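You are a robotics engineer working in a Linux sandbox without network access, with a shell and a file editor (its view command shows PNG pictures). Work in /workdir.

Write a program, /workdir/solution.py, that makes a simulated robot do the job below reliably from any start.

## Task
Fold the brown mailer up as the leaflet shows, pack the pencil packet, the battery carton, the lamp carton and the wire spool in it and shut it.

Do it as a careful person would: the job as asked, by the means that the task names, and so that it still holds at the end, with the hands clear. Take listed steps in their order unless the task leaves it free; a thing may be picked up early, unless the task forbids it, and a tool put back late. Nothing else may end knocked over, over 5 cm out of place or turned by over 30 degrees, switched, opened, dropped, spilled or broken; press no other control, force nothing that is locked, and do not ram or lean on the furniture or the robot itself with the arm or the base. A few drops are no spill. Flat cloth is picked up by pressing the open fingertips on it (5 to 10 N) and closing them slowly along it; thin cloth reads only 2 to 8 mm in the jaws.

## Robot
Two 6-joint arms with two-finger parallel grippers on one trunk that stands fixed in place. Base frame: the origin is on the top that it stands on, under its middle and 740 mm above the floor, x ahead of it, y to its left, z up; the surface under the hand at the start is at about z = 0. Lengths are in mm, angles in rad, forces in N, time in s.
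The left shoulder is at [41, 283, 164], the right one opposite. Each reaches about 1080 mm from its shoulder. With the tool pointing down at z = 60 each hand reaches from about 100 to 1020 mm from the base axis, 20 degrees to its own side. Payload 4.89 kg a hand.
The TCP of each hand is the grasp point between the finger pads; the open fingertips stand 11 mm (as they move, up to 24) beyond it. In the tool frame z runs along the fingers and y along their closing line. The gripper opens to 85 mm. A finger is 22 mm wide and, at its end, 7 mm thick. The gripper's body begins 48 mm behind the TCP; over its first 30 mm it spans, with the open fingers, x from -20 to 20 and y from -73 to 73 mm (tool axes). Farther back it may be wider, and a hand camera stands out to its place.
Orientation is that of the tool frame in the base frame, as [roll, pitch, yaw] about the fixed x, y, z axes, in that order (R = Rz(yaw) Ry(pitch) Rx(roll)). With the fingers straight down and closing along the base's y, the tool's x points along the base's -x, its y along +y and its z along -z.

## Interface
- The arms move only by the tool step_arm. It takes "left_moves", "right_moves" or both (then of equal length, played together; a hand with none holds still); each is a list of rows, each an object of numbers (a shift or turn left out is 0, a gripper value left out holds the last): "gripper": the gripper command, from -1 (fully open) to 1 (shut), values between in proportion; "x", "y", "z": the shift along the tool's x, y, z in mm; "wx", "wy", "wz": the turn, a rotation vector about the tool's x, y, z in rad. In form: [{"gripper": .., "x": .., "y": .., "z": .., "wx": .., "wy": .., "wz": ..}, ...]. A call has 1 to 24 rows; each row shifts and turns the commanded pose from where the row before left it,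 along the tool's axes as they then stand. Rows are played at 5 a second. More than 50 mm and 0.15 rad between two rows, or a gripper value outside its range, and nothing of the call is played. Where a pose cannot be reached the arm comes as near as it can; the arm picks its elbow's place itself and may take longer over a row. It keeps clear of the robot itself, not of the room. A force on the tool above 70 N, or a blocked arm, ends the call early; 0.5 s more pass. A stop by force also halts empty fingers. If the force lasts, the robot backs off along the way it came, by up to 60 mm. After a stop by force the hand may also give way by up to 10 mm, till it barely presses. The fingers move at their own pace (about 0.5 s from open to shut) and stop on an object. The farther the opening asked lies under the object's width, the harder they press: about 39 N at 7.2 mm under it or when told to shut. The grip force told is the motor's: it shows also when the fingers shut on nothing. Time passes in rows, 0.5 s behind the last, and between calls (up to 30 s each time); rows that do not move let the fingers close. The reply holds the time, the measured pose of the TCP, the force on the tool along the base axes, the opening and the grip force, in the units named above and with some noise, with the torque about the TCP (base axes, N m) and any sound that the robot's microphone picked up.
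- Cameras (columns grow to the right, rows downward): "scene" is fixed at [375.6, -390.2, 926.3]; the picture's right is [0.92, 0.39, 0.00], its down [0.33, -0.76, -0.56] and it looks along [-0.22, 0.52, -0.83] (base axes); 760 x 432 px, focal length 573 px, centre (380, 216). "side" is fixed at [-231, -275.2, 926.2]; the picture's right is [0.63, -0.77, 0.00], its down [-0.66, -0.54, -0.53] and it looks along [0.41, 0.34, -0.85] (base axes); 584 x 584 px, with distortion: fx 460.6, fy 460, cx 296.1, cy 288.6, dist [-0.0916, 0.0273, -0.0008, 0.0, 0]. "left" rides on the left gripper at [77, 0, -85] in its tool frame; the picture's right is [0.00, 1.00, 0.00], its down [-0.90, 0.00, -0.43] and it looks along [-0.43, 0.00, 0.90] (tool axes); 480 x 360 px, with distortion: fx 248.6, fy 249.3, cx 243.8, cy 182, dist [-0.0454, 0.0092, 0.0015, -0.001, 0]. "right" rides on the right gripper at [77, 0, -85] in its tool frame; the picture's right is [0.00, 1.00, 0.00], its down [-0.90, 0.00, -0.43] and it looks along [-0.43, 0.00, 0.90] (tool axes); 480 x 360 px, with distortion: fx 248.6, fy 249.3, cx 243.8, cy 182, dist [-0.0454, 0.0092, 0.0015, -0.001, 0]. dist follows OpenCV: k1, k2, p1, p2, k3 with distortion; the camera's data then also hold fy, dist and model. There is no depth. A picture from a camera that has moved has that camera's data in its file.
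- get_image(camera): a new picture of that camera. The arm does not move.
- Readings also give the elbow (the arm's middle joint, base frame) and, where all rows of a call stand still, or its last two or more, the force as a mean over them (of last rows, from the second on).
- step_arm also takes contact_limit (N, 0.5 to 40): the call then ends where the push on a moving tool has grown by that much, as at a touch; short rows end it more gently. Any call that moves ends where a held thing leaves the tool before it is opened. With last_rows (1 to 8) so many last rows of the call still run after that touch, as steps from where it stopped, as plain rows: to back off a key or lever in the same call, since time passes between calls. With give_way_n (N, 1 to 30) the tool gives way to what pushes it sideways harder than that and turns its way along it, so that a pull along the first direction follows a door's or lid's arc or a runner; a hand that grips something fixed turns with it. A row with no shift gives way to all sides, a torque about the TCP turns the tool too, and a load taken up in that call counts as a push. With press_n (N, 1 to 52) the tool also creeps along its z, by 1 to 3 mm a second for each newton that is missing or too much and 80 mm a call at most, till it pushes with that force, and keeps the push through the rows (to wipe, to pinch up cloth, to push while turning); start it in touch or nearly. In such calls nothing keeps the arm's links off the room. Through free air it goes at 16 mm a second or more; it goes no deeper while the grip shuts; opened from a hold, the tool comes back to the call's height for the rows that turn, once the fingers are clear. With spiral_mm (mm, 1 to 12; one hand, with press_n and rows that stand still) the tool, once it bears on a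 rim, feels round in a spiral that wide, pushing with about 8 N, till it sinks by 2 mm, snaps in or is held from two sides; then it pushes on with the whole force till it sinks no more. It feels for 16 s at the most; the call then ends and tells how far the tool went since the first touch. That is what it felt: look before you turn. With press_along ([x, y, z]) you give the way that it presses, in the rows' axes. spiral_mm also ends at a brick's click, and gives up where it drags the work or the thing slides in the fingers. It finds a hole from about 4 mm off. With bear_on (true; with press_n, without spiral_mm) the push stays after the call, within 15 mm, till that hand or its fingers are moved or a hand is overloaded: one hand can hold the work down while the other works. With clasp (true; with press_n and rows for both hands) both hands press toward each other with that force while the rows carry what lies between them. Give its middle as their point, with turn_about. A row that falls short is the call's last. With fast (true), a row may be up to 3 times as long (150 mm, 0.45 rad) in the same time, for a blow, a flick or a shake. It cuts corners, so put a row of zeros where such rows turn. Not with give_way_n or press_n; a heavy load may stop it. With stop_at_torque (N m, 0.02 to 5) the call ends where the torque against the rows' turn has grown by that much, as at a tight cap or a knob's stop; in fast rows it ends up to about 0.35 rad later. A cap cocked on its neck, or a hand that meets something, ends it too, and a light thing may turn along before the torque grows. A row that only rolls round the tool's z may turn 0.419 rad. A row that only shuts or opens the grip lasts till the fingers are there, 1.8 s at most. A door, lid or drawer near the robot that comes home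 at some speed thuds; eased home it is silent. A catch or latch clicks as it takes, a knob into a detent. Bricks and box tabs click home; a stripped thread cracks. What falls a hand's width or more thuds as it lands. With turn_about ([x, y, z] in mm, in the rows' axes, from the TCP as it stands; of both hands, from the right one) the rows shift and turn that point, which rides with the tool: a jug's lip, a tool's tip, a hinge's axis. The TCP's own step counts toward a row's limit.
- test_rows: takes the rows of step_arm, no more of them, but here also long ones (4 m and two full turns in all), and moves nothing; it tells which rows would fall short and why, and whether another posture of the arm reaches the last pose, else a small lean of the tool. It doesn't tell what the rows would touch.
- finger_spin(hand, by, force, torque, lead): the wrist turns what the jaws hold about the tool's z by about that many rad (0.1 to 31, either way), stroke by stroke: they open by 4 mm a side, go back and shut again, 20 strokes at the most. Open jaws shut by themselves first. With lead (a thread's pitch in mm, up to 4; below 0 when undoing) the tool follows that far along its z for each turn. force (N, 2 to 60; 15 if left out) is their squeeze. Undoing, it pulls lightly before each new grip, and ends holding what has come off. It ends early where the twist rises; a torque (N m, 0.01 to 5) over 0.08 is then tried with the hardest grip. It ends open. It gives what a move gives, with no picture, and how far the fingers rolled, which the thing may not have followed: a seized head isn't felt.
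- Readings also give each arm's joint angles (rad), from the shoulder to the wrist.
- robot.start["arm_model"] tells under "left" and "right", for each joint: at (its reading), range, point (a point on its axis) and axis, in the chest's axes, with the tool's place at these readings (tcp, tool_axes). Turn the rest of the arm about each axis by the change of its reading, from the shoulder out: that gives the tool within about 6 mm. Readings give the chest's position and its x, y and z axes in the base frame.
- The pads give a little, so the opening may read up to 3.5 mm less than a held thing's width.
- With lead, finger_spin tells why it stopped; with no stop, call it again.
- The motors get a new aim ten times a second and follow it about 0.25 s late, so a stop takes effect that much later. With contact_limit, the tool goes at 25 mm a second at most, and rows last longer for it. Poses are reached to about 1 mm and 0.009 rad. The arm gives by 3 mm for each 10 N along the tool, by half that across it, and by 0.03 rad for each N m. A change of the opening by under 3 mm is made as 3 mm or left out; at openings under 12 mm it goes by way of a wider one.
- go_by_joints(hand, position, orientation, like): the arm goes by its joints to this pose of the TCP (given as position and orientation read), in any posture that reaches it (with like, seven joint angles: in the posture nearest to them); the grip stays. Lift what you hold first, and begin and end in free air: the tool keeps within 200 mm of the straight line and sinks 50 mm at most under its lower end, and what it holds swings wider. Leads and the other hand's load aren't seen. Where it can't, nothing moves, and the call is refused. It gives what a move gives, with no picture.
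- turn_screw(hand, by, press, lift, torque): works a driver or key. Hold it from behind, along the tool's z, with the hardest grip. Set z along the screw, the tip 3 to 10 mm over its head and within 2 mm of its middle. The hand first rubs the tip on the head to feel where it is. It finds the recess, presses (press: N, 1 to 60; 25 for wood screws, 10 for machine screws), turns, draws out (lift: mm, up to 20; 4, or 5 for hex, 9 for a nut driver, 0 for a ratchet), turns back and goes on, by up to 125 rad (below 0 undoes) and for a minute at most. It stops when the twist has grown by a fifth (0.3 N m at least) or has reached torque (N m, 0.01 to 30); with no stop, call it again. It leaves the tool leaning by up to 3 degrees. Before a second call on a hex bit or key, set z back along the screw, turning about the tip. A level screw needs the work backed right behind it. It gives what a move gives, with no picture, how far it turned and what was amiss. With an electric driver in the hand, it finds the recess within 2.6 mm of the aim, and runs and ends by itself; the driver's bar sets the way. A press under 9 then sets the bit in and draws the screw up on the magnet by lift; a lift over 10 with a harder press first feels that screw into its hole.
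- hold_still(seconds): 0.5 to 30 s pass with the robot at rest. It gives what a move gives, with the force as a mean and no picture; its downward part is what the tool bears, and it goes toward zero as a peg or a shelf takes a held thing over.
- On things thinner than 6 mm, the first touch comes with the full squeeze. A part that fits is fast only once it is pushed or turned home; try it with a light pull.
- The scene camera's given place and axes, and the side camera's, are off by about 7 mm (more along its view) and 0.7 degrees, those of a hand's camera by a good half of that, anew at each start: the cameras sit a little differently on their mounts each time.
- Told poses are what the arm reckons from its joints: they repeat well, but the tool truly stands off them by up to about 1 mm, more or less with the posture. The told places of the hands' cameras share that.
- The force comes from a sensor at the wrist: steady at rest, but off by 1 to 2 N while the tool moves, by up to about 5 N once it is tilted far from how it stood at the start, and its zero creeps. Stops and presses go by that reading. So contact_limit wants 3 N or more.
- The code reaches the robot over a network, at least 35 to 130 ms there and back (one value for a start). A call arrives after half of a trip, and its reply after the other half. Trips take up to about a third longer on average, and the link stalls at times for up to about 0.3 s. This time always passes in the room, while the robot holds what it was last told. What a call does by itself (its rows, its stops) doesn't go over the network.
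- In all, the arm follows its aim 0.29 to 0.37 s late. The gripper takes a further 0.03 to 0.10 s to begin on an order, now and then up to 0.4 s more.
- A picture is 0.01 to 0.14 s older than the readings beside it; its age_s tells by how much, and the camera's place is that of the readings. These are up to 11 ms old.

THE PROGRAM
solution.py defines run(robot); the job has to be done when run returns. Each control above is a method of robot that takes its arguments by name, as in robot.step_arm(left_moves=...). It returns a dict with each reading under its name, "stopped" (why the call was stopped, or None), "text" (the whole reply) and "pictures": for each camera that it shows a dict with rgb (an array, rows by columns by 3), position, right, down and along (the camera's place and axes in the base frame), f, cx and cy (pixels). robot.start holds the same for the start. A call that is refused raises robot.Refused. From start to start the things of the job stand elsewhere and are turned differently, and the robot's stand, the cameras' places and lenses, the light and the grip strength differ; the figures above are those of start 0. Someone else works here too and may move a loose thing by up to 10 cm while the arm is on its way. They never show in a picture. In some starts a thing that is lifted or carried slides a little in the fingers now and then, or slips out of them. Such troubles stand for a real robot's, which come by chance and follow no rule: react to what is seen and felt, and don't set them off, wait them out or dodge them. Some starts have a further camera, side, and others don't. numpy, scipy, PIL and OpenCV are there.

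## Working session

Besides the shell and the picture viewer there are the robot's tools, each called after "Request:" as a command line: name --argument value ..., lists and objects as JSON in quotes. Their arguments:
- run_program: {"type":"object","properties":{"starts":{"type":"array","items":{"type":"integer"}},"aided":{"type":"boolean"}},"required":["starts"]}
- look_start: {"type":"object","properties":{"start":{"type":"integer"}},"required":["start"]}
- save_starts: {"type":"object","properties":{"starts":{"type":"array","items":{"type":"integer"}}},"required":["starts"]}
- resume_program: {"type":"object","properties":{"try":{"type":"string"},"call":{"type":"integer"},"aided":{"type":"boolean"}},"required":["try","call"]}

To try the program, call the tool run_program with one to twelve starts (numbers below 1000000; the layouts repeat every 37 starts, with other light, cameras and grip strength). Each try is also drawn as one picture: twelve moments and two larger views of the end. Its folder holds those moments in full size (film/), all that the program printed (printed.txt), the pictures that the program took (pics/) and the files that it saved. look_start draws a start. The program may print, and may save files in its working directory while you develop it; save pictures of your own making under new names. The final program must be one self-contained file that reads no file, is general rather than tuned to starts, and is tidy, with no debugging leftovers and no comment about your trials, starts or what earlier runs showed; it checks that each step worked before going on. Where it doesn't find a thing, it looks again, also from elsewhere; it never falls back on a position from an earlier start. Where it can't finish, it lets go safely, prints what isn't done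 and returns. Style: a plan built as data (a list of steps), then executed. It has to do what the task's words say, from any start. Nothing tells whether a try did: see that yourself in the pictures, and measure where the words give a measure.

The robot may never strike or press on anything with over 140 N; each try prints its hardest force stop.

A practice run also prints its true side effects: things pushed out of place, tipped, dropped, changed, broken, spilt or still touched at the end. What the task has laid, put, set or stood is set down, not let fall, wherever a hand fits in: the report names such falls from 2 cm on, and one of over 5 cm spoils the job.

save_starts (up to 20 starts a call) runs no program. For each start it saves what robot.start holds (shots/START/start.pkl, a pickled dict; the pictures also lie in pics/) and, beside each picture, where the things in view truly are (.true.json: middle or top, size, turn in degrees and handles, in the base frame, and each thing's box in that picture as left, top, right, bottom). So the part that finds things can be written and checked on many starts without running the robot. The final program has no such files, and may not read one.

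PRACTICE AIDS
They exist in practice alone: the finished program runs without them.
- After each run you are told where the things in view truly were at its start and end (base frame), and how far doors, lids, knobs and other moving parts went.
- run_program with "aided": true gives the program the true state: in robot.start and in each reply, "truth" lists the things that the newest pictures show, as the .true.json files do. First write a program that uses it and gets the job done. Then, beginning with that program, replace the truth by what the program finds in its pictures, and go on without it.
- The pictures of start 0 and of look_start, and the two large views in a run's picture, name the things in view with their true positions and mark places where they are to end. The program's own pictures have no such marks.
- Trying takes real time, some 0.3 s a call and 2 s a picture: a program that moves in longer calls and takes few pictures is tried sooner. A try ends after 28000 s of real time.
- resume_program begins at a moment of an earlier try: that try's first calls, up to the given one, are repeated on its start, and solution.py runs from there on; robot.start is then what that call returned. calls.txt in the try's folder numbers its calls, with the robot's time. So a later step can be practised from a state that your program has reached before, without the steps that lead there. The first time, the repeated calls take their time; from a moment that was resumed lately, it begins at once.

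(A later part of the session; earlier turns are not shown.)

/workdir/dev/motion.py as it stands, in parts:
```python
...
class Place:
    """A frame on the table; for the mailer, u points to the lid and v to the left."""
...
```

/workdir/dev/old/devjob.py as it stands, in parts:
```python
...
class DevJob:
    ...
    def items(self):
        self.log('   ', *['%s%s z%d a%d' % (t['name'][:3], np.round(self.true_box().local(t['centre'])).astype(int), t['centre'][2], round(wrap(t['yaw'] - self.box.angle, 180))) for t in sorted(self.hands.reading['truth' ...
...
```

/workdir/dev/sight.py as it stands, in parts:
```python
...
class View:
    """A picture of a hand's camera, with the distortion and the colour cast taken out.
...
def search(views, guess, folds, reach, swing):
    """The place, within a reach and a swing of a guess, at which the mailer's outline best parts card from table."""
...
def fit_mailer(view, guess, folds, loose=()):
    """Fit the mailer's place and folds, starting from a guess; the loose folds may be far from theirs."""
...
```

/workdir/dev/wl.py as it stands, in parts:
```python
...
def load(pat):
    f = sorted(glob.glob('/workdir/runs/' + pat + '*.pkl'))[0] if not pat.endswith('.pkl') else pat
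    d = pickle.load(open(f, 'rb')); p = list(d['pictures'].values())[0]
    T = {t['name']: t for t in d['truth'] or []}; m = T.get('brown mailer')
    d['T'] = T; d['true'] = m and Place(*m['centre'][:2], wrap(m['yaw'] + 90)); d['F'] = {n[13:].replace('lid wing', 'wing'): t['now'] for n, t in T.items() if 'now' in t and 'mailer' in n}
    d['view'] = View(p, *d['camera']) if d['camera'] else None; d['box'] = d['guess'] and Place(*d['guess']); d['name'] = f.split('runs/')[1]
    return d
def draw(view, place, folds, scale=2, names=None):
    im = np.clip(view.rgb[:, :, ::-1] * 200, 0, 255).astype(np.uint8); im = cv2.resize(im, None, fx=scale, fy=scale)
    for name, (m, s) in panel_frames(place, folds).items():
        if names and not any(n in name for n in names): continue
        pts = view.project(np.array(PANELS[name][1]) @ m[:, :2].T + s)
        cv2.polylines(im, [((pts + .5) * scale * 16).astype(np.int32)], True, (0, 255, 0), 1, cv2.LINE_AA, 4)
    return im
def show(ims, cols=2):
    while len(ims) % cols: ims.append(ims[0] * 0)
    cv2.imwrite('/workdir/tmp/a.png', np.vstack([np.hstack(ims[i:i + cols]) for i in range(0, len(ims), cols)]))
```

Request:
run_program --starts '[20,21,22,23,24,25]'

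```text
start 20: the program ran to its end; ended at 903 s after 549 calls; force stops 0; side effects: none; picture: runs/112_start20/film.png
truly, at the start (base frame, mm): brown mailer middle [6.0, 198.0, 2.0], turned -79.0 degrees; pencil packet middle [210.0, -170.0, 13.0], turned -88.0 degrees; brown mailer inside top [10.0, 199.0, 3.0], turned -79.0 degrees; battery carton middle [148.0, -157.0, 14.0], turned -96.0 degrees; lamp carton middle [85.0, -179.0, 13.0], turned -85.0 degrees; wire spool middle [20.0, -160.0, 14.0], turned -91.0 degrees; mailer leaflet middle [596.0, 41.0, 133.0], turned -86.0 degrees; calculator middle [620.0, -475.0, 10.0], turned -102.0 degrees; orange t-shirt middle [359.0, -441.0, 39.0], its own corners (two of the hem, then the upper outer ends) [[419.0, -417.0, 5.0], [368.0, -464.0, 5.0], [251.0, -431.0, 5.0], [334.0, -402.0, 5.0]], the middle of its top edge [343.0, -419.0, 80.0], 17% lying open; shirt tub middle [340.0, -455.0, 35.0], turned 0.0 degrees; grey work board middle [555.0, 155.0, 700.0], turned -90.0 degrees; brown mailer tuck flap middle [266.0, 248.0, 2.0], turned to -0.0 degrees (shut 90.0, open 0.0)
truly, at the end (base frame, mm): brown mailer middle [276.0, 104.0, 2.0], turned -96.0 degrees; pencil packet middle [285.0, 164.0, 12.0], turned -1.0 degrees; brown mailer inside top [280.0, 104.0, 3.0], turned -96.0 degrees; battery carton middle [297.0, 41.0, 13.0], turned 3.0 degrees; lamp carton middle [297.0, 110.0, 12.0], turned -6.0 degrees; wire spool middle [247.0, 79.0, 13.0], turned -110.0 degrees; brown mailer right wall top middle [265.0, 10.0, 65.0], turned to 82.0 degrees (shut 90.0, open 0.0); brown mailer left wall top middle [286.0, 199.0, 65.0], turned to 90.3 degrees (shut 90.0, open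 0.0); brown mailer right back ear middle [297.0, 6.0, 31.0], turned to 89.5 degrees (shut 90.0, open 0.0); brown mailer right lid wing middle [266.0, 17.0, 39.0], turned to 89.1 degrees (shut 90.0, open 0.0); brown mailer right outer wall middle [265.0, 6.0, 33.0], turned to 89.6 degrees (shut 90.0, open 0.0); brown mailer right inner wall middle [265.0, 14.0, 34.0], turned to 97.3 degrees (shut 90.0, open 0.0); brown mailer left outer wall middle [287.0, 202.0, 33.0], turned to 89.6 degrees (shut 90.0, open 0.0); brown mailer left lid wing middle [286.0, 191.0, 39.0], turned to 89.1 degrees (shut 90.0, open 0.0); brown mailer left inner wall middle [286.0, 195.0, 34.0], turned to 89.0 degrees (shut 90.0, open 0.0); brown mailer right front ear middle [232.0, 14.0, 32.0], turned to 89.5 degrees (shut 90.0, open 0.0)
truly, parts that move: brown mailer tuck flap turns from 90 (shut) to 0 (open) degrees: -0 at the start, -42.2 to 126.8 on the way, 88.4 at the end; brown mailer lid turns from 90 (shut) to 0 (open) degrees: -0 at the start, -58.8 to 91.2 on the way, 91.2 at the end; brown mailer right lid wing turns from 90 (shut) to 0 (open) degrees: 0 at the start, 0 to 172 on the way, 89.1 at the end; brown mailer left lid wing turns from 90 (shut) to 0 (open) degrees: 0 at the start, -0.7 to 172 on the way, 89.1 at the end; brown mailer back wall turns from 90 (shut) to 0 (open) degrees: -0 at the start, -0.1 to 147.1 on the way, 91.1 at the end; brown mailer right back ear turns from 90 (shut) to 0 (open) degrees: 0 at the start, -26.1 to 159.6 on the way, 89.5 at the end; brown mailer left back ear turns from 90 (shut) to 0 (open) degrees: 0 at the start, -26.1 to 172 on the way, 89.5 at the end; brown mailer right outer wall turns from 90 (shut) to 0 (open) degrees: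 -0 at the start, -0.1 to 97.4 on the way, 89.6 at the end
The mailer is folded, packed and shut.

start 21: the program ran to its end; ended at 925 s after 536 calls; force stops 0; side effects: none; picture: runs/112_start21/film.png
truly, at the start (base frame, mm): brown mailer middle [59.0, 171.0, 2.0], turned -75.0 degrees; pencil packet middle [207.0, -181.0, 13.0], turned -88.0 degrees; brown mailer inside top [63.0, 172.0, 3.0], turned -75.0 degrees; battery carton middle [145.0, -168.0, 14.0], turned -96.0 degrees; lamp carton middle [82.0, -189.0, 13.0], turned -85.0 degrees; wire spool middle [17.0, -170.0, 14.0], turned -91.0 degrees; mailer leaflet middle [540.0, 134.0, 133.0], turned -85.0 degrees; orange t-shirt middle [359.0, -441.0, 39.0], its own corners (two of the hem, then the upper outer ends) [[419.0, -417.0, 5.0], [368.0, -464.0, 5.0], [251.0, -430.0, 5.0], [334.0, -402.0, 5.0]], the middle of its top edge [343.0, -419.0, 80.0], 17% lying open; shirt tub middle [340.0, -455.0, 35.0], turned 0.0 degrees; calculator middle [620.0, -475.0, 10.0], turned -102.0 degrees; grey work board middle [555.0, 155.0, 700.0], turned -90.0 degrees; small generator middle [475.0, 43.0, 723.0], turned 90.0 degrees; rotor hub middle [475.0, -15.0, 701.0], turned -90.0 degrees; spindle cap middle [475.0, -131.0, 700.0], turned 90.0 degrees; locking disc middle [475.0, -73.0, 696.0], turned -90.0 degrees
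truly, at the end (base frame, mm): brown mailer middle [274.0, 104.0, 2.0], turned -97.0 degrees; pencil packet middle [284.0, 162.0, 12.0], turned -3.0 degrees; brown mailer inside top [278.0, 103.0, 3.0], turned -97.0 degrees; battery carton middle [292.0, 39.0, 13.0], turned -1.0 degrees; lamp carton middle [296.0, 108.0, 12.0], turned -7.0 degrees; wire spool middle [247.0, 81.0, 13.0], turned -111.0 degrees; brown mailer right wall top middle [262.0, 9.0, 65.0], turned to 82.3 degrees (shut 90.0, open 0.0); brown mailer left wall top middle [286.0, 198.0, 65.0], turned to 86.3 degrees (shut 90.0, open 0.0); brown mailer right back ear middle [294.0, 5.0, 31.0], turned to 89.5 degrees (shut 90.0, open 0.0); brown mailer right lid wing middle [263.0, 17.0, 39.0], turned to 89.2 degrees (shut 90.0, open 0.0); brown mailer right outer wall middle [261.0, 6.0, 33.0], turned to 89.6 degrees (shut 90.0, open 0.0); brown mailer right inner wall middle [262.0, 13.0, 34.0], turned to 97.0 degrees (shut 90.0, open 0.0); brown mailer left outer wall middle [286.0, 201.0, 33.0], turned to 89.6 degrees (shut 90.0, open 0.0); brown mailer left lid wing middle [286.0, 190.0, 39.0], turned to 89.3 degrees (shut 90.0, open 0.0); brown mailer left inner wall middle [286.0, 194.0, 34.0], turned to 93.1 degrees (shut 90.0, open 0.0); brown mailer right front ear middle [229.0, 13.0, 32.0], turned to 89.5 degrees (shut 90.0, open 0.0)
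truly, parts that move: brown mailer tuck flap turns from 90 (shut) to 0 (open) degrees: -0 at the start, -42 to 117 on the way, 88.5 at the end; brown mailer lid turns from 90 (shut) to 0 (open) degrees: -0 at the start, -58.8 to 91.1 on the way, 91.1 at the end; brown mailer right lid wing turns from 90 (shut) to 0 (open) degrees: 0 at the start, -1.4 to 172 on the way, 89.2 at the end; brown mailer left lid wing turns from 90 (shut) to 0 (open) degrees: 0 at the start, -1 to 172 on the way, 89.3 at the end; brown mailer back wall turns from 90 (shut) to 0 (open) degrees: -0 at the start, -0.1 to 147.3 on the way, 91.2 at the end; brown mailer right back ear turns from 90 (shut) to 0 (open) degrees: 0 at the start, -26.5 to 159.1 on the way, 89.5 at the end; brown mailer left back ear turns from 90 (shut) to 0 (open) degrees: 0 at the start, -26.5 to 172 on the way, 89.5 at the end; brown mailer right outer wall turns from 90 (shut) to 0 (open) degrees: -0 at the start, -0.1 to 97.3 on the way, 89.6 at the end
The mailer is folded, packed and shut.

start 22: the program ran to its end; ended at 892 s after 554 calls; force stops 0; side effects: none; picture: runs/112_start22/film.png
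truly, at the start (base frame, mm): brown mailer middle [28.0, 201.0, 2.0], turned -110.0 degrees; pencil packet middle [215.0, -165.0, 13.0], turned -87.0 degrees; brown mailer inside top [31.0, 200.0, 3.0], turned -110.0 degrees; battery carton middle [153.0, -153.0, 14.0], turned -95.0 degrees; lamp carton middle [90.0, -175.0, 13.0], turned -84.0 degrees; wire spool middle [25.0, -157.0, 14.0], turned -90.0 degrees; mailer leaflet middle [546.0, 72.0, 133.0], turned -96.0 degrees; calculator middle [620.0, -475.0, 10.0], turned -102.0 degrees; brown mailer tuck flap middle [276.0, 110.0, 2.0], turned to -0.0 degrees (shut 90.0, open 0.0); brown mailer left lid wing middle [235.0, 243.0, 2.0], turned to 0.0 degrees (shut 90.0, open 0.0); orange t-shirt middle [359.0, -441.0, 39.0], its own corners (two of the hem, then the upper outer ends) [[419.0, -417.0, 5.0], [368.0, -464.0, 5.0], [251.0, -431.0, 5.0], [334.0, -402.0, 5.0]], the middle of its top edge [343.0, -419.0, 80.0], 17% lying open; brown mailer lid middle [196.0, 139.0, 2.0], turned to -0.0 degrees (shut 90.0, open 0.0); grey work board middle [555.0, 155.0, 700.0], turned -90.0 degrees; shirt tub middle [340.0, -455.0, 35.0], turned 0.0 degrees; brown mailer left back ear middle [153.0, 284.0, 2.0], turned to 0.0 degrees (shut 90.0, open 0.0)
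truly, at the end (base frame, mm): brown mailer middle [276.0, 105.0, 2.0], turned -97.0 degrees; pencil packet middle [286.0, 161.0, 12.0], turned -4.0 degrees; brown mailer inside top [280.0, 105.0, 3.0], turned -97.0 degrees; battery carton middle [296.0, 42.0, 13.0], turned 1.0 degrees; lamp carton middle [296.0, 108.0, 12.0], turned -7.0 degrees; wire spool middle [245.0, 81.0, 13.0], turned -109.0 degrees; brown mailer right wall top middle [265.0, 10.0, 65.0], turned to 80.3 degrees (shut 90.0, open 0.0); brown mailer left wall top middle [287.0, 200.0, 65.0], turned to 89.3 degrees (shut 90.0, open 0.0); brown mailer right back ear middle [297.0, 7.0, 31.0], turned to 89.5 degrees (shut 90.0, open 0.0); brown mailer right lid wing middle [266.0, 18.0, 39.0], turned to 89.1 degrees (shut 90.0, open 0.0); brown mailer right outer wall middle [264.0, 7.0, 33.0], turned to 89.6 degrees (shut 90.0, open 0.0); brown mailer right inner wall middle [265.0, 14.0, 35.0], turned to 99.0 degrees (shut 90.0, open 0.0); brown mailer left back ear middle [319.0, 196.0, 31.0], turned to 89.5 degrees (shut 90.0, open 0.0); brown mailer left outer wall middle [287.0, 203.0, 33.0], turned to 89.6 degrees (shut 90.0, open 0.0); brown mailer left lid wing middle [286.0, 192.0, 39.0], turned to 89.1 degrees (shut 90.0, open 0.0); brown mailer left inner wall middle [286.0, 196.0, 34.0], turned to 90.0 degrees (shut 90.0, open 0.0)
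truly, parts that move: brown mailer tuck flap turns from 90 (shut) to 0 (open) degrees: -0 at the start, -42.4 to 116.7 on the way, 88.6 at the end; brown mailer left lid wing turns from 90 (shut) to 0 (open) degrees: 0 at the start, -0.5 to 172 on the way, 89.1 at the end; brown mailer lid turns from 90 (shut) to 0 (open) degrees: -0 at the start, -58.9 to 91 on the way, 91 at the end; brown mailer left back ear turns from 90 (shut) to 0 (open) degrees: 0 at the start, -27.6 to 172 on the way, 89.5 at the end; brown mailer right lid wing turns from 90 (shut) to 0 (open) degrees: 0 at the start, 0 to 172 on the way, 89.1 at the end; brown mailer back wall turns from 90 (shut) to 0 (open) degrees: -0 at the start, -0 to 147.5 on the way, 91.1 at the end; brown mailer left outer wall turns from 90 (shut) to 0 (open) degrees: -0 at the start, -0 to 90.4 on the way, 89.6 at the end; brown mailer left wall top turns from 90 (shut) to 0 (open) degrees: 0 at the start, -0.3 to 91.4 on the way, 89.3 at the end
While trying to pack the battery carton: the left fingers shut to 0 mm; the battery carton is not in the box.
The mailer is folded, packed and shut.

start 23: the program ran to its end; ended at 872 s after 535 calls; force stops 0; side effects: none; picture: runs/112_start23/film.png
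truly, at the start (base frame, mm): brown mailer middle [115.0, 199.0, 2.0], turned -116.0 degrees; pencil packet middle [216.0, -161.0, 13.0], turned -87.0 degrees; brown mailer inside top [119.0, 197.0, 3.0], turned -116.0 degrees; battery carton middle [154.0, -149.0, 14.0], turned -95.0 degrees; lamp carton middle [91.0, -170.0, 13.0], turned -84.0 degrees; wire spool middle [26.0, -152.0, 14.0], turned -90.0 degrees; mailer leaflet middle [582.0, 179.0, 133.0], turned -85.0 degrees; calculator middle [620.0, -475.0, 10.0], turned -102.0 degrees; brown mailer left lid wing middle [326.0, 219.0, 2.0], turned to 0.0 degrees (shut 90.0, open 0.0); orange t-shirt middle [359.0, -441.0, 39.0], its own corners (two of the hem, then the upper outer ends) [[419.0, -417.0, 5.0], [368.0, -464.0, 5.0], [251.0, -430.0, 5.0], [334.0, -402.0, 5.0]], the middle of its top edge [343.0, -419.0, 80.0], 17% lying open; brown mailer tuck flap middle [353.0, 82.0, 2.0], turned to -0.0 degrees (shut 90.0, open 0.0)
truly, at the end (base frame, mm): brown mailer middle [275.0, 105.0, 2.0], turned -97.0 degrees; pencil packet middle [284.0, 165.0, 12.0], turned -4.0 degrees; brown mailer inside top [279.0, 104.0, 3.0], turned -97.0 degrees; battery carton middle [294.0, 47.0, 13.0], turned 5.0 degrees; lamp carton middle [297.0, 111.0, 12.0], turned -7.0 degrees; wire spool middle [247.0, 81.0, 13.0], turned -110.0 degrees; brown mailer right wall top middle [263.0, 10.0, 65.0], turned to 84.4 degrees (shut 90.0, open 0.0); brown mailer left wall top middle [287.0, 199.0, 64.0], turned to 93.3 degrees (shut 90.0, open 0.0); brown mailer right back ear middle [295.0, 7.0, 31.0], turned to 89.5 degrees (shut 90.0, open 0.0); brown mailer right lid wing middle [265.0, 18.0, 39.0], turned to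 89.1 degrees (shut 90.0, open 0.0); brown mailer right outer wall middle [263.0, 7.0, 33.0], turned to 89.6 degrees (shut 90.0, open 0.0); brown mailer right inner wall middle [264.0, 14.0, 34.0], turned to 94.9 degrees (shut 90.0, open 0.0); brown mailer left back ear middle [319.0, 195.0, 31.0], turned to 89.5 degrees (shut 90.0, open 0.0); brown mailer left outer wall middle [287.0, 203.0, 33.0], turned to 89.6 degrees (shut 90.0, open 0.0); brown mailer left lid wing middle [286.0, 192.0, 39.0], turned to 89.0 degrees (shut 90.0, open 0.0); brown mailer left inner wall middle [286.0, 196.0, 33.0], turned to 86.0 degrees (shut 90.0, open 0.0)
truly, parts that move: brown mailer left lid wing turns from 90 (shut) to 0 (open) degrees: 0 at the start, -0.9 to 172 on the way, 89 at the end; brown mailer tuck flap turns from 90 (shut) to 0 (open) degrees: -0 at the start, -42.2 to 117 on the way, 88.4 at the end; brown mailer left back ear turns from 90 (shut) to 0 (open) degrees: 0 at the start, -26.6 to 172 on the way, 89.5 at the end; brown mailer lid turns from 90 (shut) to 0 (open) degrees: -0 at the start, -59.3 to 91.2 on the way, 91.2 at the end; brown mailer right lid wing turns from 90 (shut) to 0 (open) degrees: 0 at the start, -0.1 to 172 on the way, 89.1 at the end; brown mailer back wall turns from 90 (shut) to 0 (open) degrees: -0 at the start, -0 to 147.2 on the way, 91.1 at the end; brown mailer left wall top turns from 90 (shut) to 0 (open) degrees: 0 at the start, 0 to 98.7 on the way, 93.3 at the end; brown mailer left inner wall turns from 90 (shut) to 0 (open) degrees: 0 at the start, 0 to 109.8 on the way, 86 at the end
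The mailer is folded, packed and shut.

start 24: the program ran to its end; ended at 1002 s after 570 calls; force stops 0; side effects: none; picture: runs/112_start24/film.png
truly, at the start (base frame, mm): brown mailer middle [50.0, 235.0, 2.0], turned -91.0 degrees; pencil packet middle [219.0, -148.0, 13.0], turned -87.0 degrees; brown mailer inside top [54.0, 235.0, 3.0], turned -91.0 degrees; battery carton middle [157.0, -135.0, 14.0], turned -95.0 degrees; lamp carton middle [94.0, -157.0, 13.0], turned -84.0 degrees; wire spool middle [29.0, -139.0, 14.0], turned -90.0 degrees; mailer leaflet middle [530.0, 81.0, 133.0], turned -90.0 degrees; brown mailer tuck flap middle [315.0, 232.0, 2.0], turned to -0.0 degrees (shut 90.0, open 0.0); tower deck middle [554.0, 413.0, 702.0], turned -90.0 degrees; locking disc middle [475.0, -73.0, 696.0], turned -90.0 degrees; brown mailer left lid wing middle [231.0, 343.0, 2.0], turned to 0.0 degrees (shut 90.0, open 0.0); spindle cap middle [475.0, -131.0, 700.0], turned 90.0 degrees; rotor hub middle [475.0, -15.0, 701.0], turned -90.0 degrees; spacer sleeve middle [545.0, 325.0, 712.0], turned -90.0 degrees; wind scoop middle [589.0, -78.0, 713.0], turned -1.0 degrees; spacer sleeve middle [600.0, 325.0, 712.0], turned -90.0 degrees
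truly, at the end (base frame, mm): brown mailer middle [270.0, 104.0, 2.0], turned -96.0 degrees; pencil packet middle [280.0, 161.0, 12.0], turned -2.0 degrees; brown mailer inside top [274.0, 104.0, 3.0], turned -96.0 degrees; battery carton middle [290.0, 47.0, 13.0], turned 1.0 degrees; lamp carton middle [292.0, 108.0, 12.0], turned -6.0 degrees; wire spool middle [243.0, 80.0, 13.0], turned -108.0 degrees; brown mailer left lid wing middle [358.0, 206.0, 120.0], turned to -0.4 degrees (shut 90.0, open 0.0); brown mailer tuck flap middle [389.0, 92.0, 185.0], turned to -49.3 degrees (shut 90.0, open 0.0); brown mailer right lid wing middle [336.0, -13.0, 120.0], turned to -1.2 degrees (shut 90.0, open 0.0); brown mailer lid middle [346.0, 96.0, 119.0], turned to -17.4 degrees (shut 90.0, open 0.0); brown mailer right wall top middle [261.0, 9.0, 65.0], turned to 85.2 degrees (shut 90.0, open 0.0); brown mailer left wall top middle [280.0, 199.0, 64.0], turned to 93.4 degrees (shut 90.0, open 0.0); brown mailer left back ear middle [313.0, 195.0, 32.0], turned to 89.5 degrees (shut 90.0, open 0.0); brown mailer right back ear middle [293.0, 6.0, 32.0], turned to 89.5 degrees (shut 90.0, open 0.0); brown mailer right inner wall middle [261.0, 13.0, 34.0], turned to 94.1 degrees (shut 90.0, open 0.0); brown mailer right outer wall middle [260.0, 6.0, 33.0], turned to 89.6 degrees (shut 90.0, open 0.0)
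truly, parts that move: brown mailer tuck flap turns from 90 (shut) to 0 (open) degrees: -0 at the start, -61.5 to 102.9 on the way, -49.3 at the end; brown mailer left lid wing turns from 90 (shut) to 0 (open) degrees: 0 at the start, -0.5 to 0.2 on the way, -0.4 at the end; brown mailer lid turns from 90 (shut) to 0 (open) degrees: -0 at the start, -60 to 89.3 on the way, -17.4 at the end; brown mailer right lid wing turns from 90 (shut) to 0 (open) degrees: 0 at the start, -2 to 0.2 on the way, -1.2 at the end; brown mailer back wall turns from 90 (shut) to 0 (open) degrees: -0 at the start, -0 to 149.2 on the way, 89.8 at the end; brown mailer right back ear turns from 90 (shut) to 0 (open) degrees: 0 at the start, -35.1 to 161.6 on the way, 89.5 at the end; brown mailer right outer wall turns from 90 (shut) to 0 (open) degrees: -0 at the start, -0.1 to 96.6 on the way, 89.6 at the end; brown mailer right wall top turns from 90 (shut) to 0 (open) degrees: 0 at the start, 0 to 88.2 on the way, 85.2 at the end
While trying to fold the back wall: the back wall stands at 53 degrees.
While trying to fold the back wall: the tuck flap stands at -31 degrees.
While trying to bend the tuck flap: the right fingers shut to 0 mm; the mailer was not found.
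While trying to bend the tuck flap: the right fingers shut to 0 mm; the mailer was not found.
While trying to bend the tuck flap: the right fingers shut to 0 mm; the mailer was not found.
Not done: bend the tuck flap; shut the lid; press the lid home; take the hands away.

start 25: the program ran to its end; ended at 883 s after 536 calls; force stops 0; side effects: none; picture: runs/112_start25/film.png
truly, at the start (base frame, mm): brown mailer middle [8.0, 166.0, 2.0], turned -82.0 degrees; pencil packet middle [215.0, -165.0, 13.0], turned -87.0 degrees; brown mailer inside top [12.0, 167.0, 3.0], turned -82.0 degrees; battery carton middle [153.0, -153.0, 14.0], turned -95.0 degrees; lamp carton middle [90.0, -175.0, 13.0], turned -84.0 degrees; wire spool middle [25.0, -157.0, 14.0], turned -90.0 degrees; orange t-shirt middle [359.0, -441.0, 39.0], its own corners (two of the hem, then the upper outer ends) [[419.0, -417.0, 5.0], [368.0, -464.0, 5.0], [251.0, -430.0, 5.0], [334.0, -402.0, 5.0]], the middle of its top edge [343.0, -419.0, 80.0], 17% lying open; shirt tub middle [340.0, -455.0, 35.0], turned 0.0 degrees; mailer leaflet middle [611.0, 171.0, 133.0], turned -91.0 degrees; calculator middle [620.0, -475.0, 10.0], turned -102.0 degrees; grey work board middle [555.0, 155.0, 700.0], turned -90.0 degrees; small generator middle [475.0, 43.0, 723.0], turned 90.0 degrees; rotor hub middle [475.0, -15.0, 701.0], turned -90.0 degrees; locking disc middle [475.0, -73.0, 696.0], turned -90.0 degrees; spindle cap middle [475.0, -131.0, 700.0], turned 90.0 degrees
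truly, at the end (base frame, mm): brown mailer middle [275.0, 102.0, 2.0], turned -96.0 degrees; pencil packet middle [285.0, 157.0, 12.0], turned -4.0 degrees; brown mailer inside top [279.0, 101.0, 3.0], turned -96.0 degrees; battery carton middle [294.0, 44.0, 13.0], turned 1.0 degrees; lamp carton middle [300.0, 103.0, 12.0], turned -6.0 degrees; wire spool middle [248.0, 79.0, 13.0], turned -108.0 degrees; brown mailer right wall top middle [265.0, 7.0, 65.0], turned to 77.4 degrees (shut 90.0, open 0.0); brown mailer left wall top middle [285.0, 196.0, 65.0], turned to 86.7 degrees (shut 90.0, open 0.0); brown mailer right back ear middle [297.0, 4.0, 31.0], turned to 89.5 degrees (shut 90.0, open 0.0); brown mailer right lid wing middle [266.0, 15.0, 39.0], turned to 89.1 degrees (shut 90.0, open 0.0); brown mailer right outer wall middle [264.0, 4.0, 33.0], turned to 89.7 degrees (shut 90.0, open 0.0); brown mailer right inner wall middle [265.0, 11.0, 35.0], turned to 101.8 degrees (shut 90.0, open 0.0); brown mailer left back ear middle [317.0, 193.0, 31.0], turned to 89.5 degrees (shut 90.0, open 0.0); brown mailer left outer wall middle [286.0, 200.0, 33.0], turned to 89.6 degrees (shut 90.0, open 0.0); brown mailer left lid wing middle [285.0, 189.0, 39.0], turned to 89.1 degrees (shut 90.0, open 0.0); brown mailer left inner wall middle [285.0, 193.0, 34.0], turned to 92.7 degrees (shut 90.0, open 0.0)
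truly, parts that move: brown mailer tuck flap turns from 90 (shut) to 0 (open) degrees: -0 at the start, -42.1 to 116.9 on the way, 88.4 at the end; brown mailer lid turns from 90 (shut) to 0 (open) degrees: -0 at the start, -59.4 to 91.2 on the way, 91.2 at the end; brown mailer left lid wing turns from 90 (shut) to 0 (open) degrees: 0 at the start, -1 to 172 on the way, 89.1 at the end; brown mailer right lid wing turns from 90 (shut) to 0 (open) degrees: 0 at the start, 0 to 172 on the way, 89.1 at the end; brown mailer back wall turns from 90 (shut) to 0 (open) degrees: -0 at the start, -0.1 to 147.5 on the way, 91.1 at the end; brown mailer left back ear turns from 90 (shut) to 0 (open) degrees: 0 at the start, -27.4 to 172 on the way, 89.5 at the end; brown mailer right back ear turns from 90 (shut) to 0 (open) degrees: 0 at the start, -27.4 to 159.6 on the way, 89.5 at the end; brown mailer left outer wall turns from 90 (shut) to 0 (open) degrees: -0 at the start, -0 to 90.5 on the way, 89.6 at the end
The mailer is folded, packed and shut.
```

View /workdir/runs/112_start24/film.png

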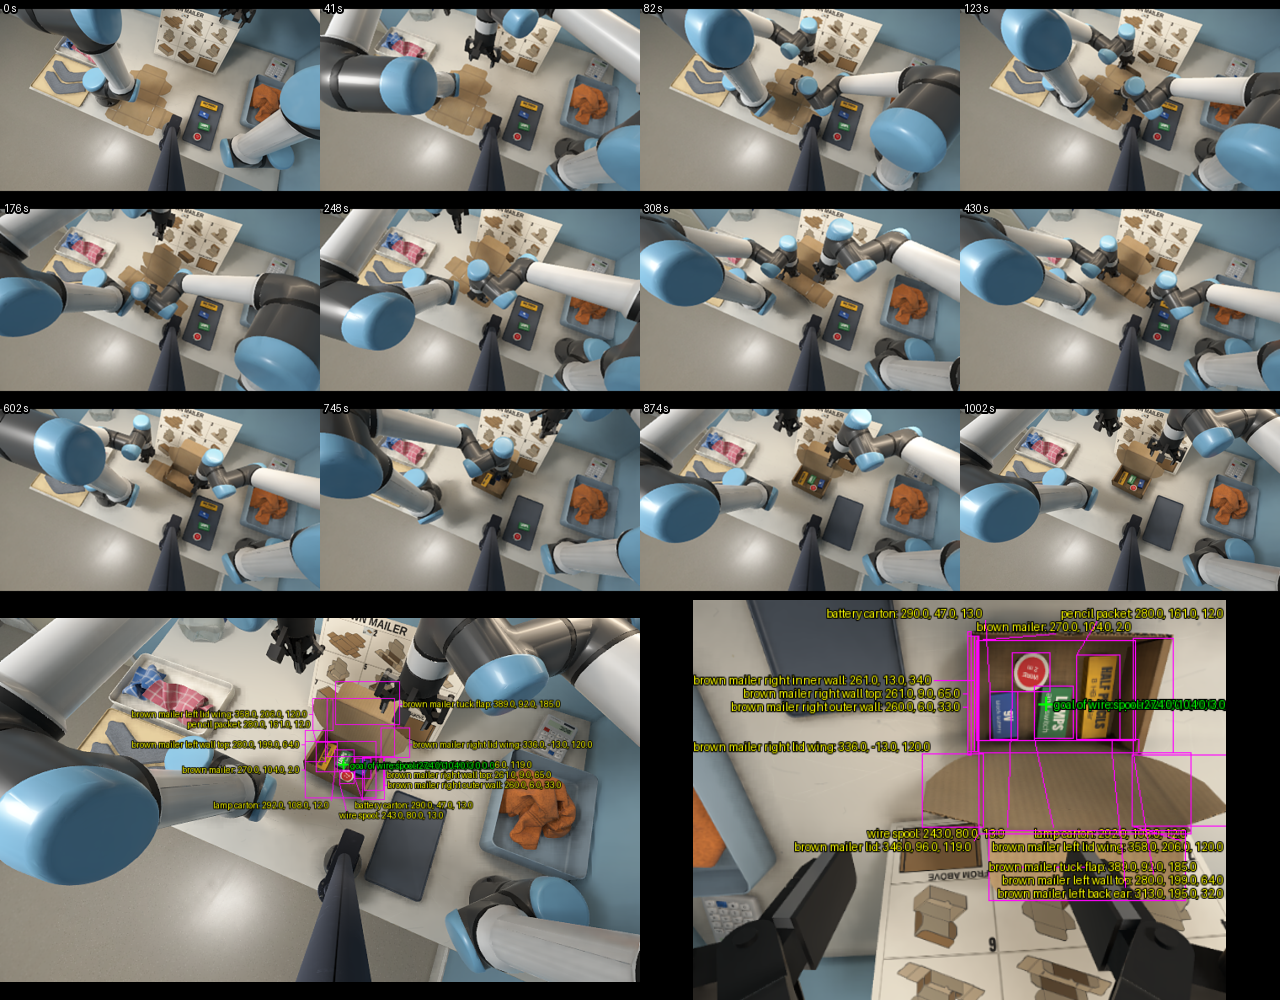

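```bash
cd /workdir/dev
UNTIL=7 ./mk dev
```

```text
(no output)
```

Request:
run_program --starts '[24]' --aided true

```text
start 24: the program ran to its end; ended at 246 s after 138 calls; force stops 0; side effects: none; picture: runs/113_start24/film.png
truly, at the start (base frame, mm): brown mailer middle [50.0, 235.0, 2.0], turned -91.0 degrees; pencil packet middle [219.0, -148.0, 13.0], turned -87.0 degrees; brown mailer inside top [54.0, 235.0, 3.0], turned -91.0 degrees; battery carton middle [157.0, -135.0, 14.0], turned -95.0 degrees; lamp carton middle [94.0, -157.0, 13.0], turned -84.0 degrees; wire spool middle [29.0, -139.0, 14.0], turned -90.0 degrees; mailer leaflet middle [530.0, 81.0, 133.0], turned -90.0 degrees; brown mailer tuck flap middle [315.0, 232.0, 2.0], turned to -0.0 degrees (shut 90.0, open 0.0); tower deck middle [554.0, 413.0, 702.0], turned -90.0 degrees; locking disc middle [475.0, -73.0, 696.0], turned -90.0 degrees; brown mailer left lid wing middle [231.0, 343.0, 2.0], turned to 0.0 degrees (shut 90.0, open 0.0); spindle cap middle [475.0, -131.0, 700.0], turned 90.0 degrees; rotor hub middle [475.0, -15.0, 701.0], turned -90.0 degrees; spacer sleeve middle [545.0, 325.0, 712.0], turned -90.0 degrees; wind scoop middle [589.0, -78.0, 713.0], turned -1.0 degrees; spacer sleeve middle [600.0, 325.0, 712.0], turned -90.0 degrees
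truly, at the end (base frame, mm): brown mailer middle [260.0, 195.0, 2.0], turned -103.0 degrees; pencil packet middle [219.0, -148.0, 13.0], turned -87.0 degrees; brown mailer inside top [264.0, 194.0, 3.0], turned -103.0 degrees; battery carton middle [157.0, -135.0, 14.0], turned -95.0 degrees; lamp carton middle [94.0, -157.0, 13.0], turned -84.0 degrees; wire spool middle [29.0, -139.0, 14.0], turned -90.0 degrees; brown mailer back wall middle [332.0, 178.0, 30.0], turned to 62.4 degrees (shut 90.0, open 0.0); brown mailer lid middle [378.0, 167.0, 104.0], turned to -7.3 degrees (shut 90.0, open 0.0); brown mailer front wall middle [195.0, 210.0, 32.0], turned to 75.4 degrees (shut 90.0, open 0.0); brown mailer left lid wing middle [404.0, 274.0, 105.0], turned to 0.1 degrees (shut 90.0, open 0.0); brown mailer right lid wing middle [353.0, 59.0, 105.0], turned to 0.2 degrees (shut 90.0, open 0.0); brown mailer left back ear middle [363.0, 295.0, 26.0], turned to -9.6 degrees (shut 90.0, open 0.0); brown mailer left front ear middle [218.0, 329.0, 29.0], turned to -14.0 degrees (shut 90.0, open 0.0); brown mailer left outer wall middle [291.0, 321.0, 2.0], turned to 0.0 degrees (shut 90.0, open 0.0); brown mailer tuck flap middle [425.0, 156.0, 175.0], turned to 0.7 degrees (shut 90.0, open 0.0); brown mailer right back ear middle [307.0, 59.0, 26.0], turned to -9.5 degrees (shut 90.0, open 0.0)
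truly, parts that move: brown mailer tuck flap turns from 90 (shut) to 0 (open) degrees: -0 at the start, -42.2 to 103.9 on the way, 0.7 at the end; brown mailer left lid wing turns from 90 (shut) to 0 (open) degrees: 0 at the start, 0 to 0.1 on the way, 0.1 at the end; brown mailer lid turns from 90 (shut) to 0 (open) degrees: -0 at the start, -58.2 to 88.8 on the way, -7.3 at the end; brown mailer right lid wing turns from 90 (shut) to 0 (open) degrees: 0 at the start, -0.1 to 0.3 on the way, 0.2 at the end; brown mailer back wall turns from 90 (shut) to 0 (open) degrees: -0 at the start, -0.1 to 147.2 on the way, 62.4 at the end; brown mailer right back ear turns from 90 (shut) to 0 (open) degrees: 0 at the start, -26.7 to 0.2 on the way, -9.5 at the end; brown mailer right outer wall turns from 90 (shut) to 0 (open) degrees: -0 at the start, -0 to 0.3 on the way, 0 at the end; brown mailer right wall top turns from 90 (shut) to 0 (open) degrees: 0 at the start, 0 to 0 on the way, 0 at the end
```

```bash
cd /workdir/dev; cat ../runs/113_start24/log.txt | cut -c1-170; grep -E ' s0[34] ' ../runs/113_start24/watch.txt | grep -v settle | sed -E 's/ (l|r)(ow|iw|wt|fe|be|ft|bt|w)=-?[0-9]+//g' | cut -c1-150 | head -60
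```

```text
S00 ok bring the hands out call 3 t4 F1 
S01 ok find the blank call 25 t41 F2 
   look 29 r overhead (51 234|-1) moved [-0.2 -0.9 -0. ] err [ 1.1 -1.4  0.4] n129/0.67 x2
   look 38 r overhead (71 208|-3) moved [ 4.7  8.  -2.1] err [ 0.9 -1.7  0.3] n142/0.72 x2
   look 46 l overhead (72 210|-2) moved [0.9 1.5 0.3] err [ 1.8 -0.2  0.6] n119/0.67 x2
   look 66 l overhead (71 210|-2) moved [-1.2  0.1  0. ] err [ 1.6 -0.1  0.6] n117/0.68 x6 tf=50
S02 ok lift the tuck flap call 66 t108 F19  tf=50/51
   look 87 l overhead (183 196|-14) moved [-2.6  1.1 -0.3] err [0.5 0.9 0.7] n136/0.64 x6 bw=34 l=38 tf=5
S03 ok lift the lid and the back wall call 87 t149 F28  bw=34/34 l=38/37 tf=5/6
   look 96 l overhead (182 196|-14) moved [-0.8  0.1  0.3] err [0.7 1.2 0.1] n132/0.63 x6 bw=77 l=-19 tf=4
S04 ok fold the back wall call 96 t174 F28  bw=77/70 l=-19/-7 tf=5/1
   DRIFT right [ 1.4 -0.4 -0.1  0.1  0.1  0.1]
   look 105 r beside (262 193|-14) moved [-1.3 -0.9  0.2] err [-0.1 -1.6  0.2] n96/0.77 x2
S05 ok push the box out call 105 t188 F1 
   look 138 r beside (260 194|-13) moved [ 0.6 -0.1  0.5] err [ 0.3 -1.2 -0.3] n133/0.77 x6 fw=77
S06 ok fold the front wall call 138 t246 F39  fw=77/75
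67 s03 lift_lid L[244.5  35.8   7.7] F[0 0 0] F[-2 -2 18] w70/0 [-2  0 -1] bw=-0.0 l=0 tf=51
68 s03 lift_lid L[237.1  35.7   7.6] F[ 1  0 -1] F[-2 -2 18] w18/0 [-2  0 -1] bw=-0.0 l=0 tf=78
69 s03 grip L[235.7  35.4   8. ] F[-4  0  2] F[ 0 -2 17] w3/0 [-1  0 -1] bw=-0.1 l=0 tf=89
70 s03 draw R[156.  -20.8  24.4] F[0 0 2] F[ 2 -1 -2] w3/0 [ 0  0 -1] bw=-0.0 l=0 tf=90
71 s03 draw R[115.5 -80.   28.4] L[284.1 -17.2   8.4] F[0 0 0] F[ 1 -1 -1] w3/0 [ 45 -12 -10] bw=-0.0 l=0 tf=90
72 s03 press R[ 80.8 -55.    5.3] F[0 0 0] F[0 0 2] w3/0 [0 0 0] bw=-0.0 l=0 tf=90
73 s03 press R[ 80.7 -55.    4.8] F[0 1 0] F[ 0 -3 11] w3/0 [0 0 0] bw=0.0 l=0 tf=90
74 s03 lift_lid L[122.6  36.  123. ] F[4 4 1] F[-1 -3 11] w3/0 [-1 -1  0] bw=0.1 l=89 tf=2
75 s03 lift_lid L[187.8  35.2 101.9] F[1 1 1] F[ 0 -2 10] w3/0 [0 0 0] bw=0.1 l=55 tf=35
76 s03 draw R[ 80.5 -55.4  24.9] F[0 0 0] F[ 1 -1 -2] w3/0 [-2  0  0] bw=0.1 l=54 tf=36
77 s03 draw R[ 53.1 -32.4  29.1] L[258.   41.5 101.3] F[-1 -1  0] F[ 1 -1 -1] w3/0 [65 13 -2] bw=0.9 fw=0.1 l=52 tf=37
78 s03 press R[-13.7 -44.6   6.2] F[-1  0  0] F[ 1 -2  3] w3/0 [-3  0  0] bw=1.6 fw=0.2 l=51 tf=37
79 s03 press R[-13.7 -44.5   5.7] F[-1 -1  0] F[ 3 -8 24] w3/0 [-3  0  0] bw=1.8 fw=0.2 l=51 tf=37
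80 s03 press R[-13.5 -44.8   5.7] F[-1 -1  0] F[ 2 -3 28] w3/0 [-3  0  0] bw=1.8 fw=0.2 l=51 tf=37
81 s03 lift_lid L[ 27.4  35.9 175.3] F[ 3  6 -5] F[ 2 -3 27] w3/0 [-3  0  0] bw=77.7 fw=0.2 l=35 tf=-42
82 s03 lift_lid L[142.2  35.2 155. ] F[0 4 0] F[ 2 -3 28] w3/0 [-3  0 -1] bw=36.5 fw=0.2 l=36 tf=8
83 s03 lift_lid L[142.2  34.7 155.2] F[-1  0  0] F[ 2 -3 28] w24/0 [-3  0 -1] bw=33.8 fw=0.2 l=36 tf=6
84 s03 lift_lid L[148.2  34.6 219.2] F[0 0 0] F[ 2 -3 28] w24/0 [-3  0 -1] bw=33.8 fw=0.2 l=37 tf=6
85 s03 look L[152.1  49.6 262.3] F[0 0 0] F[ 2 -3 28] w0/0 [-3  0 -1] bw=33.8 fw=0.2 l=37 tf=6
88 s04 push_back L[190.7  34.8 227.7] F[0 0 0] F[ 2 -3 28] w0/0 [-1 -1 -1] bw=33.8 fw=0.2 l=37 tf=6
89 s04 push_back L[100.2  34.9 180.2] F[0 1 0] F[ 2 -3 28] w0/0 [-1 -1 -1] bw=42.1 fw=0.2 l=53 tf=6
90 s04 push_back L[120.8  35.1  36.8] F[1 1 1] F[ 2 -3 28] w0/0 [-1 -1 -1] bw=39.9 fw=0.2 l=50 tf=5
91 s04 push_back L[17.1 35.2 28.5] F[ 8  2 24] F[ 0 -2 27] w0/0 [-1 -1  0] bw=147.2 fw=0.2 l=-58
92 s04 push_back L[76.1 35.6 50.1] F[-1  1  0] F[ 1 -2 28] w0/0 [-1 -1  0] bw=87.6 fw=0.2 l=-10 tf=1
93 s04 push_back L[196.9  34.3 234.2] F[0 0 0] F[ 0 -2 28] w0/0 [-1 -1  0] bw=69.5 fw=0.2 l=-7 tf=1
94 s04 look L[154.7  47.9 262. ] F[1 0 0] F[ 0 -2 28] w0/0 [-1 -1  0] bw=69.5 fw=0.2 l=-7 tf=1
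```

```bash
cd /workdir/dev; grep -h -E '^S0[34]' ../runs/10[34]_*/log.txt ../runs/09*/log.txt | awk '{print $1, $(NF-2), $(NF-1), $NF}' | sort | tr '\n' ';'; echo; cat wl.py; ls ../runs/112_start24/pics | grep left.png | head -14 | tr '\n' ' '; python3 -c "
import json; print(json.load(open('/workdir/runs/112_start24/pics/000_left.json')))"
```

```text
S03 bw=32/32 l=37/36 tf=5/6;S03 bw=32/32 l=38/37 tf=5/6;S03 bw=32/32 l=38/37 tf=5/6;S03 bw=32/33 l=37/36 tf=5/6;S03 bw=32/33 l=38/37 tf=5/6;S03 bw=33/32 l=37/37 tf=4/6;S03 bw=33/32 l=37/37 tf=5/6;S03 bw=33/33 l=37/37 tf=5/6;S03 bw=33/33 l=38/37 tf=4/6;S03 bw=33/33 l=38/37 tf=5/6;S03 bw=33/33 l=38/38 tf=5/6;S03 bw=33/33 l=38/38 tf=5/6;S03 bw=34/33 l=36/36 tf=5/6;S03 bw=34/33 l=37/37 tf=5/6;S03 bw=34/33 l=37/38 tf=5/6;S03 bw=34/34 l=37/37 tf=5/6;S03 bw=34/34 l=38/37 tf=5/6;S04 bw=68/69 l=-4/-6 tf=-1/1;S04 bw=68/69 l=-5/-7 tf=-1/1;S04 bw=68/69 l=-6/-7 tf=-1/1;S04 bw=69/69 l=-4/-6 tf=-1/0;S04 bw=69/69 l=-6/-6 tf=-1/0;S04 bw=69/69 l=-6/-6 tf=-1/0;S04 bw=69/69 l=-6/-7 tf=-1/1;S04 bw=69/70 l=-5/-7 tf=-1/0;S04 bw=69/70 l=-6/-7 tf=-1/0;S04 bw=69/70 l=-7/-8 tf=-1/0;S04 bw=70/69 l=-6/-6 tf=-1/1;S04 bw=70/69 l=-8/-8 tf=-1/1;S04 bw=70/69 l=-9/-7 tf=1/1;S04 bw=71/69 l=-11/-7 tf=1/1;S04 bw=72/69 l=-13/-8 tf=1/1;S04 bw=77/69 l=-18/-6 tf=3/0;S04 bw=77/69 l=-18/-6 tf=5/1;
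import pickle, glob, sys, numpy as np, cv2
np.set_printoptions(suppress=True, linewidth=200, precision=1)
exec(''.join(open('/workdir/dev/%s.py' % n).read() for n in ('motion', 'sight', 'steps', 'plan')))
def load(pat):
    f = sorted(glob.glob('/workdir/runs/' + pat + '*.pkl'))[0] if not pat.endswith('.pkl') else pat
    d = pickle.load(open(f, 'rb')); p = list(d['pictures'].values())[0]
    T = {t['name']: t for t in d['truth'] or []}; m = T.get('brown mailer')
    d['T'] = T; d['true'] = m and Place(*m['centre'][:2], wrap(m['yaw'] + 90)); d['F'] = {n[13:].replace('lid wing', 'wing'): t['now'] for n, t in T.items() if 'now' in t and 'mailer' in n}
    d['view'] = View(p, *d['camera']) if d['camera'] else None; d['box'] = d['guess'] and Place(*d['guess']); d['name'] = f.split('runs/')[1]
    return d
def draw(view, place, folds, scale=2, names=None):
    im = np.clip(view.rgb[:, :, ::-1] * 200, 0, 255).astype(np.uint8); im = cv2.resize(im, None, fx=scale, fy=scale)
    for name, (m, s) in panel_frames(place, folds).items():
        if names and not any(n in name for n in names): continue
        pts = view.project(np.array(PANELS[name][1]) @ m[:, :2].T + s)
        cv2.polylines(im, [((pts + .5) * scale * 16).astype(np.int32)], True, (0, 255, 0), 1, cv2.LINE_AA, 4)
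    return im
def show(ims, cols=2):
    while len(ims) % cols: ims.append(ims[0] * 0)
    cv2.imwrite('/workdir/tmp/a.png', np.vstack([np.hstack(ims[i:i + cols]) for i in range(0, len(ims), cols)]))
000_left.png 008_left.png 012_left.png 015_left.png 057_left.png 082_left.png 110_left.png 122_left.png 133_left.png 144_left.png 223_left.png 232_left.png 241_left.png 250_left.png {'position': [487.4, 378.8, 360.4], 'right': [-0.0039, 1.0, 0.0015], 'down': [0.9036, 0.0029, 0.4283], 'along': [0.4283, 0.0029, -0.9036], 'f': 248.6, 'cx': 243.8, 'cy': 182.0, 'fy': 249.3, 'dist': [-0.0454, 0.0092, 0.0015, -0.001, 0], 'model': 'radial', 'age_s': 0.04}
```

```bash
cd /workdir/dev; cat > x1.py <<'EOF'
exec(open('wl.py').read())
import json
from PIL import Image
def pic(run, n):
    p = json.load(open(f'/workdir/runs/{run}/pics/{n}.json')); p['rgb'] = np.array(Image.open(f'/workdir/runs/{run}/pics/{n}.png').convert('RGB')); return p
d = load('113_start24/096_l'); ims = []
changed = {'back wall': 63, 'lid': -9, 'tuck flap': 0}
for v in [View(pic('112_start24', '122_left'), *d['camera']), d['view']]:
    B = d['believed']; box = d['box']
    states = [{n: a + s * (changed.get(n, a) - a) for n, a in B.items()} for s in (1, .5, 0)]
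    fits = [fit_mailer(v, g, f, changed) for g in (box, search([v], box, states[0], 110, 35)) for f in states]
    for f in fits: print(f.support, '%.2f' % f.share, f.values[:3], {short: round(a) for short, a in zip(B, f.values[3:]) if abs(a) > 2}, f.doubt[4:7])
    f = next(fit for fit in fits if fit.support >= 0.95 * max(r.support for r in fits))
    ims.append(draw(v, Place(*f.values[:3]), dict(zip(B, f.values[3:])), 1.4 and 2)[:, 60:900])
show([cv2.resize(i, None, fx=.8, fy=.8) for i in ims])
EOF
python3 x1.py
```

```text
76 0.36 [182.7 195.2 -13.8] {'back wall': 68, 'lid': -21} [ 3.6  6.7 15. ]
71 0.35 [182.4 194.6 -13.8] {'back wall': 57, 'lid': 14, 'tuck flap': 2} [ 4.9 15.  15. ]
130 0.70 [182.8 195.2 -13.8] {'back wall': 52, 'lid': 22, 'tuck flap': -13, 'left back ear': -11, 'left wing': 4} [5.2 7.9 3.7]
129 0.65 [182.5 195.  -13.8] {'back wall': 78, 'lid': -19, 'tuck flap': 5, 'right back ear': 3} [2.1 3.5 1.7]
124 0.67 [182.6 195.3 -13.7] {'back wall': 70, 'lid': -7, 'left back ear': 7} [2.6 4.2 1.9]
122 0.66 [182.6 195.3 -13.7] {'back wall': 55, 'lid': 16, 'tuck flap': -10, 'left wing': 3} [3.6 5.5 2.7]
81 0.38 [182.  195.5 -14. ] {'back wall': 69, 'lid': -9, 'left back ear': -11} [ 1.9 15.  15. ]
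74 0.39 [181.8 195.6 -13.9] {'back wall': 56, 'lid': 10, 'tuck flap': 12, 'left back ear': 2} [4.4 6.7 4.8]
101 0.54 [182.3 196.5 -13.9] {'back wall': 44, 'lid': 33, 'tuck flap': -10, 'left back ear': -8, 'left wing': 5} [5.1 7.3 3.5]
132 0.63 [182.  196.  -13.9] {'back wall': 77, 'lid': -19, 'tuck flap': 4, 'left back ear': 2, 'left wing': -2} [2.3 3.7 1.7]
124 0.64 [182.  196.3 -13.9] {'back wall': 71, 'lid': -9, 'left back ear': 7} [2.9 4.7 2. ]
100 0.54 [182.1 196.9 -13.8] {'back wall': 52, 'lid': 21, 'tuck flap': -5, 'left back ear': 4, 'left wing': 3} [4.1 6.2 3. ]
```

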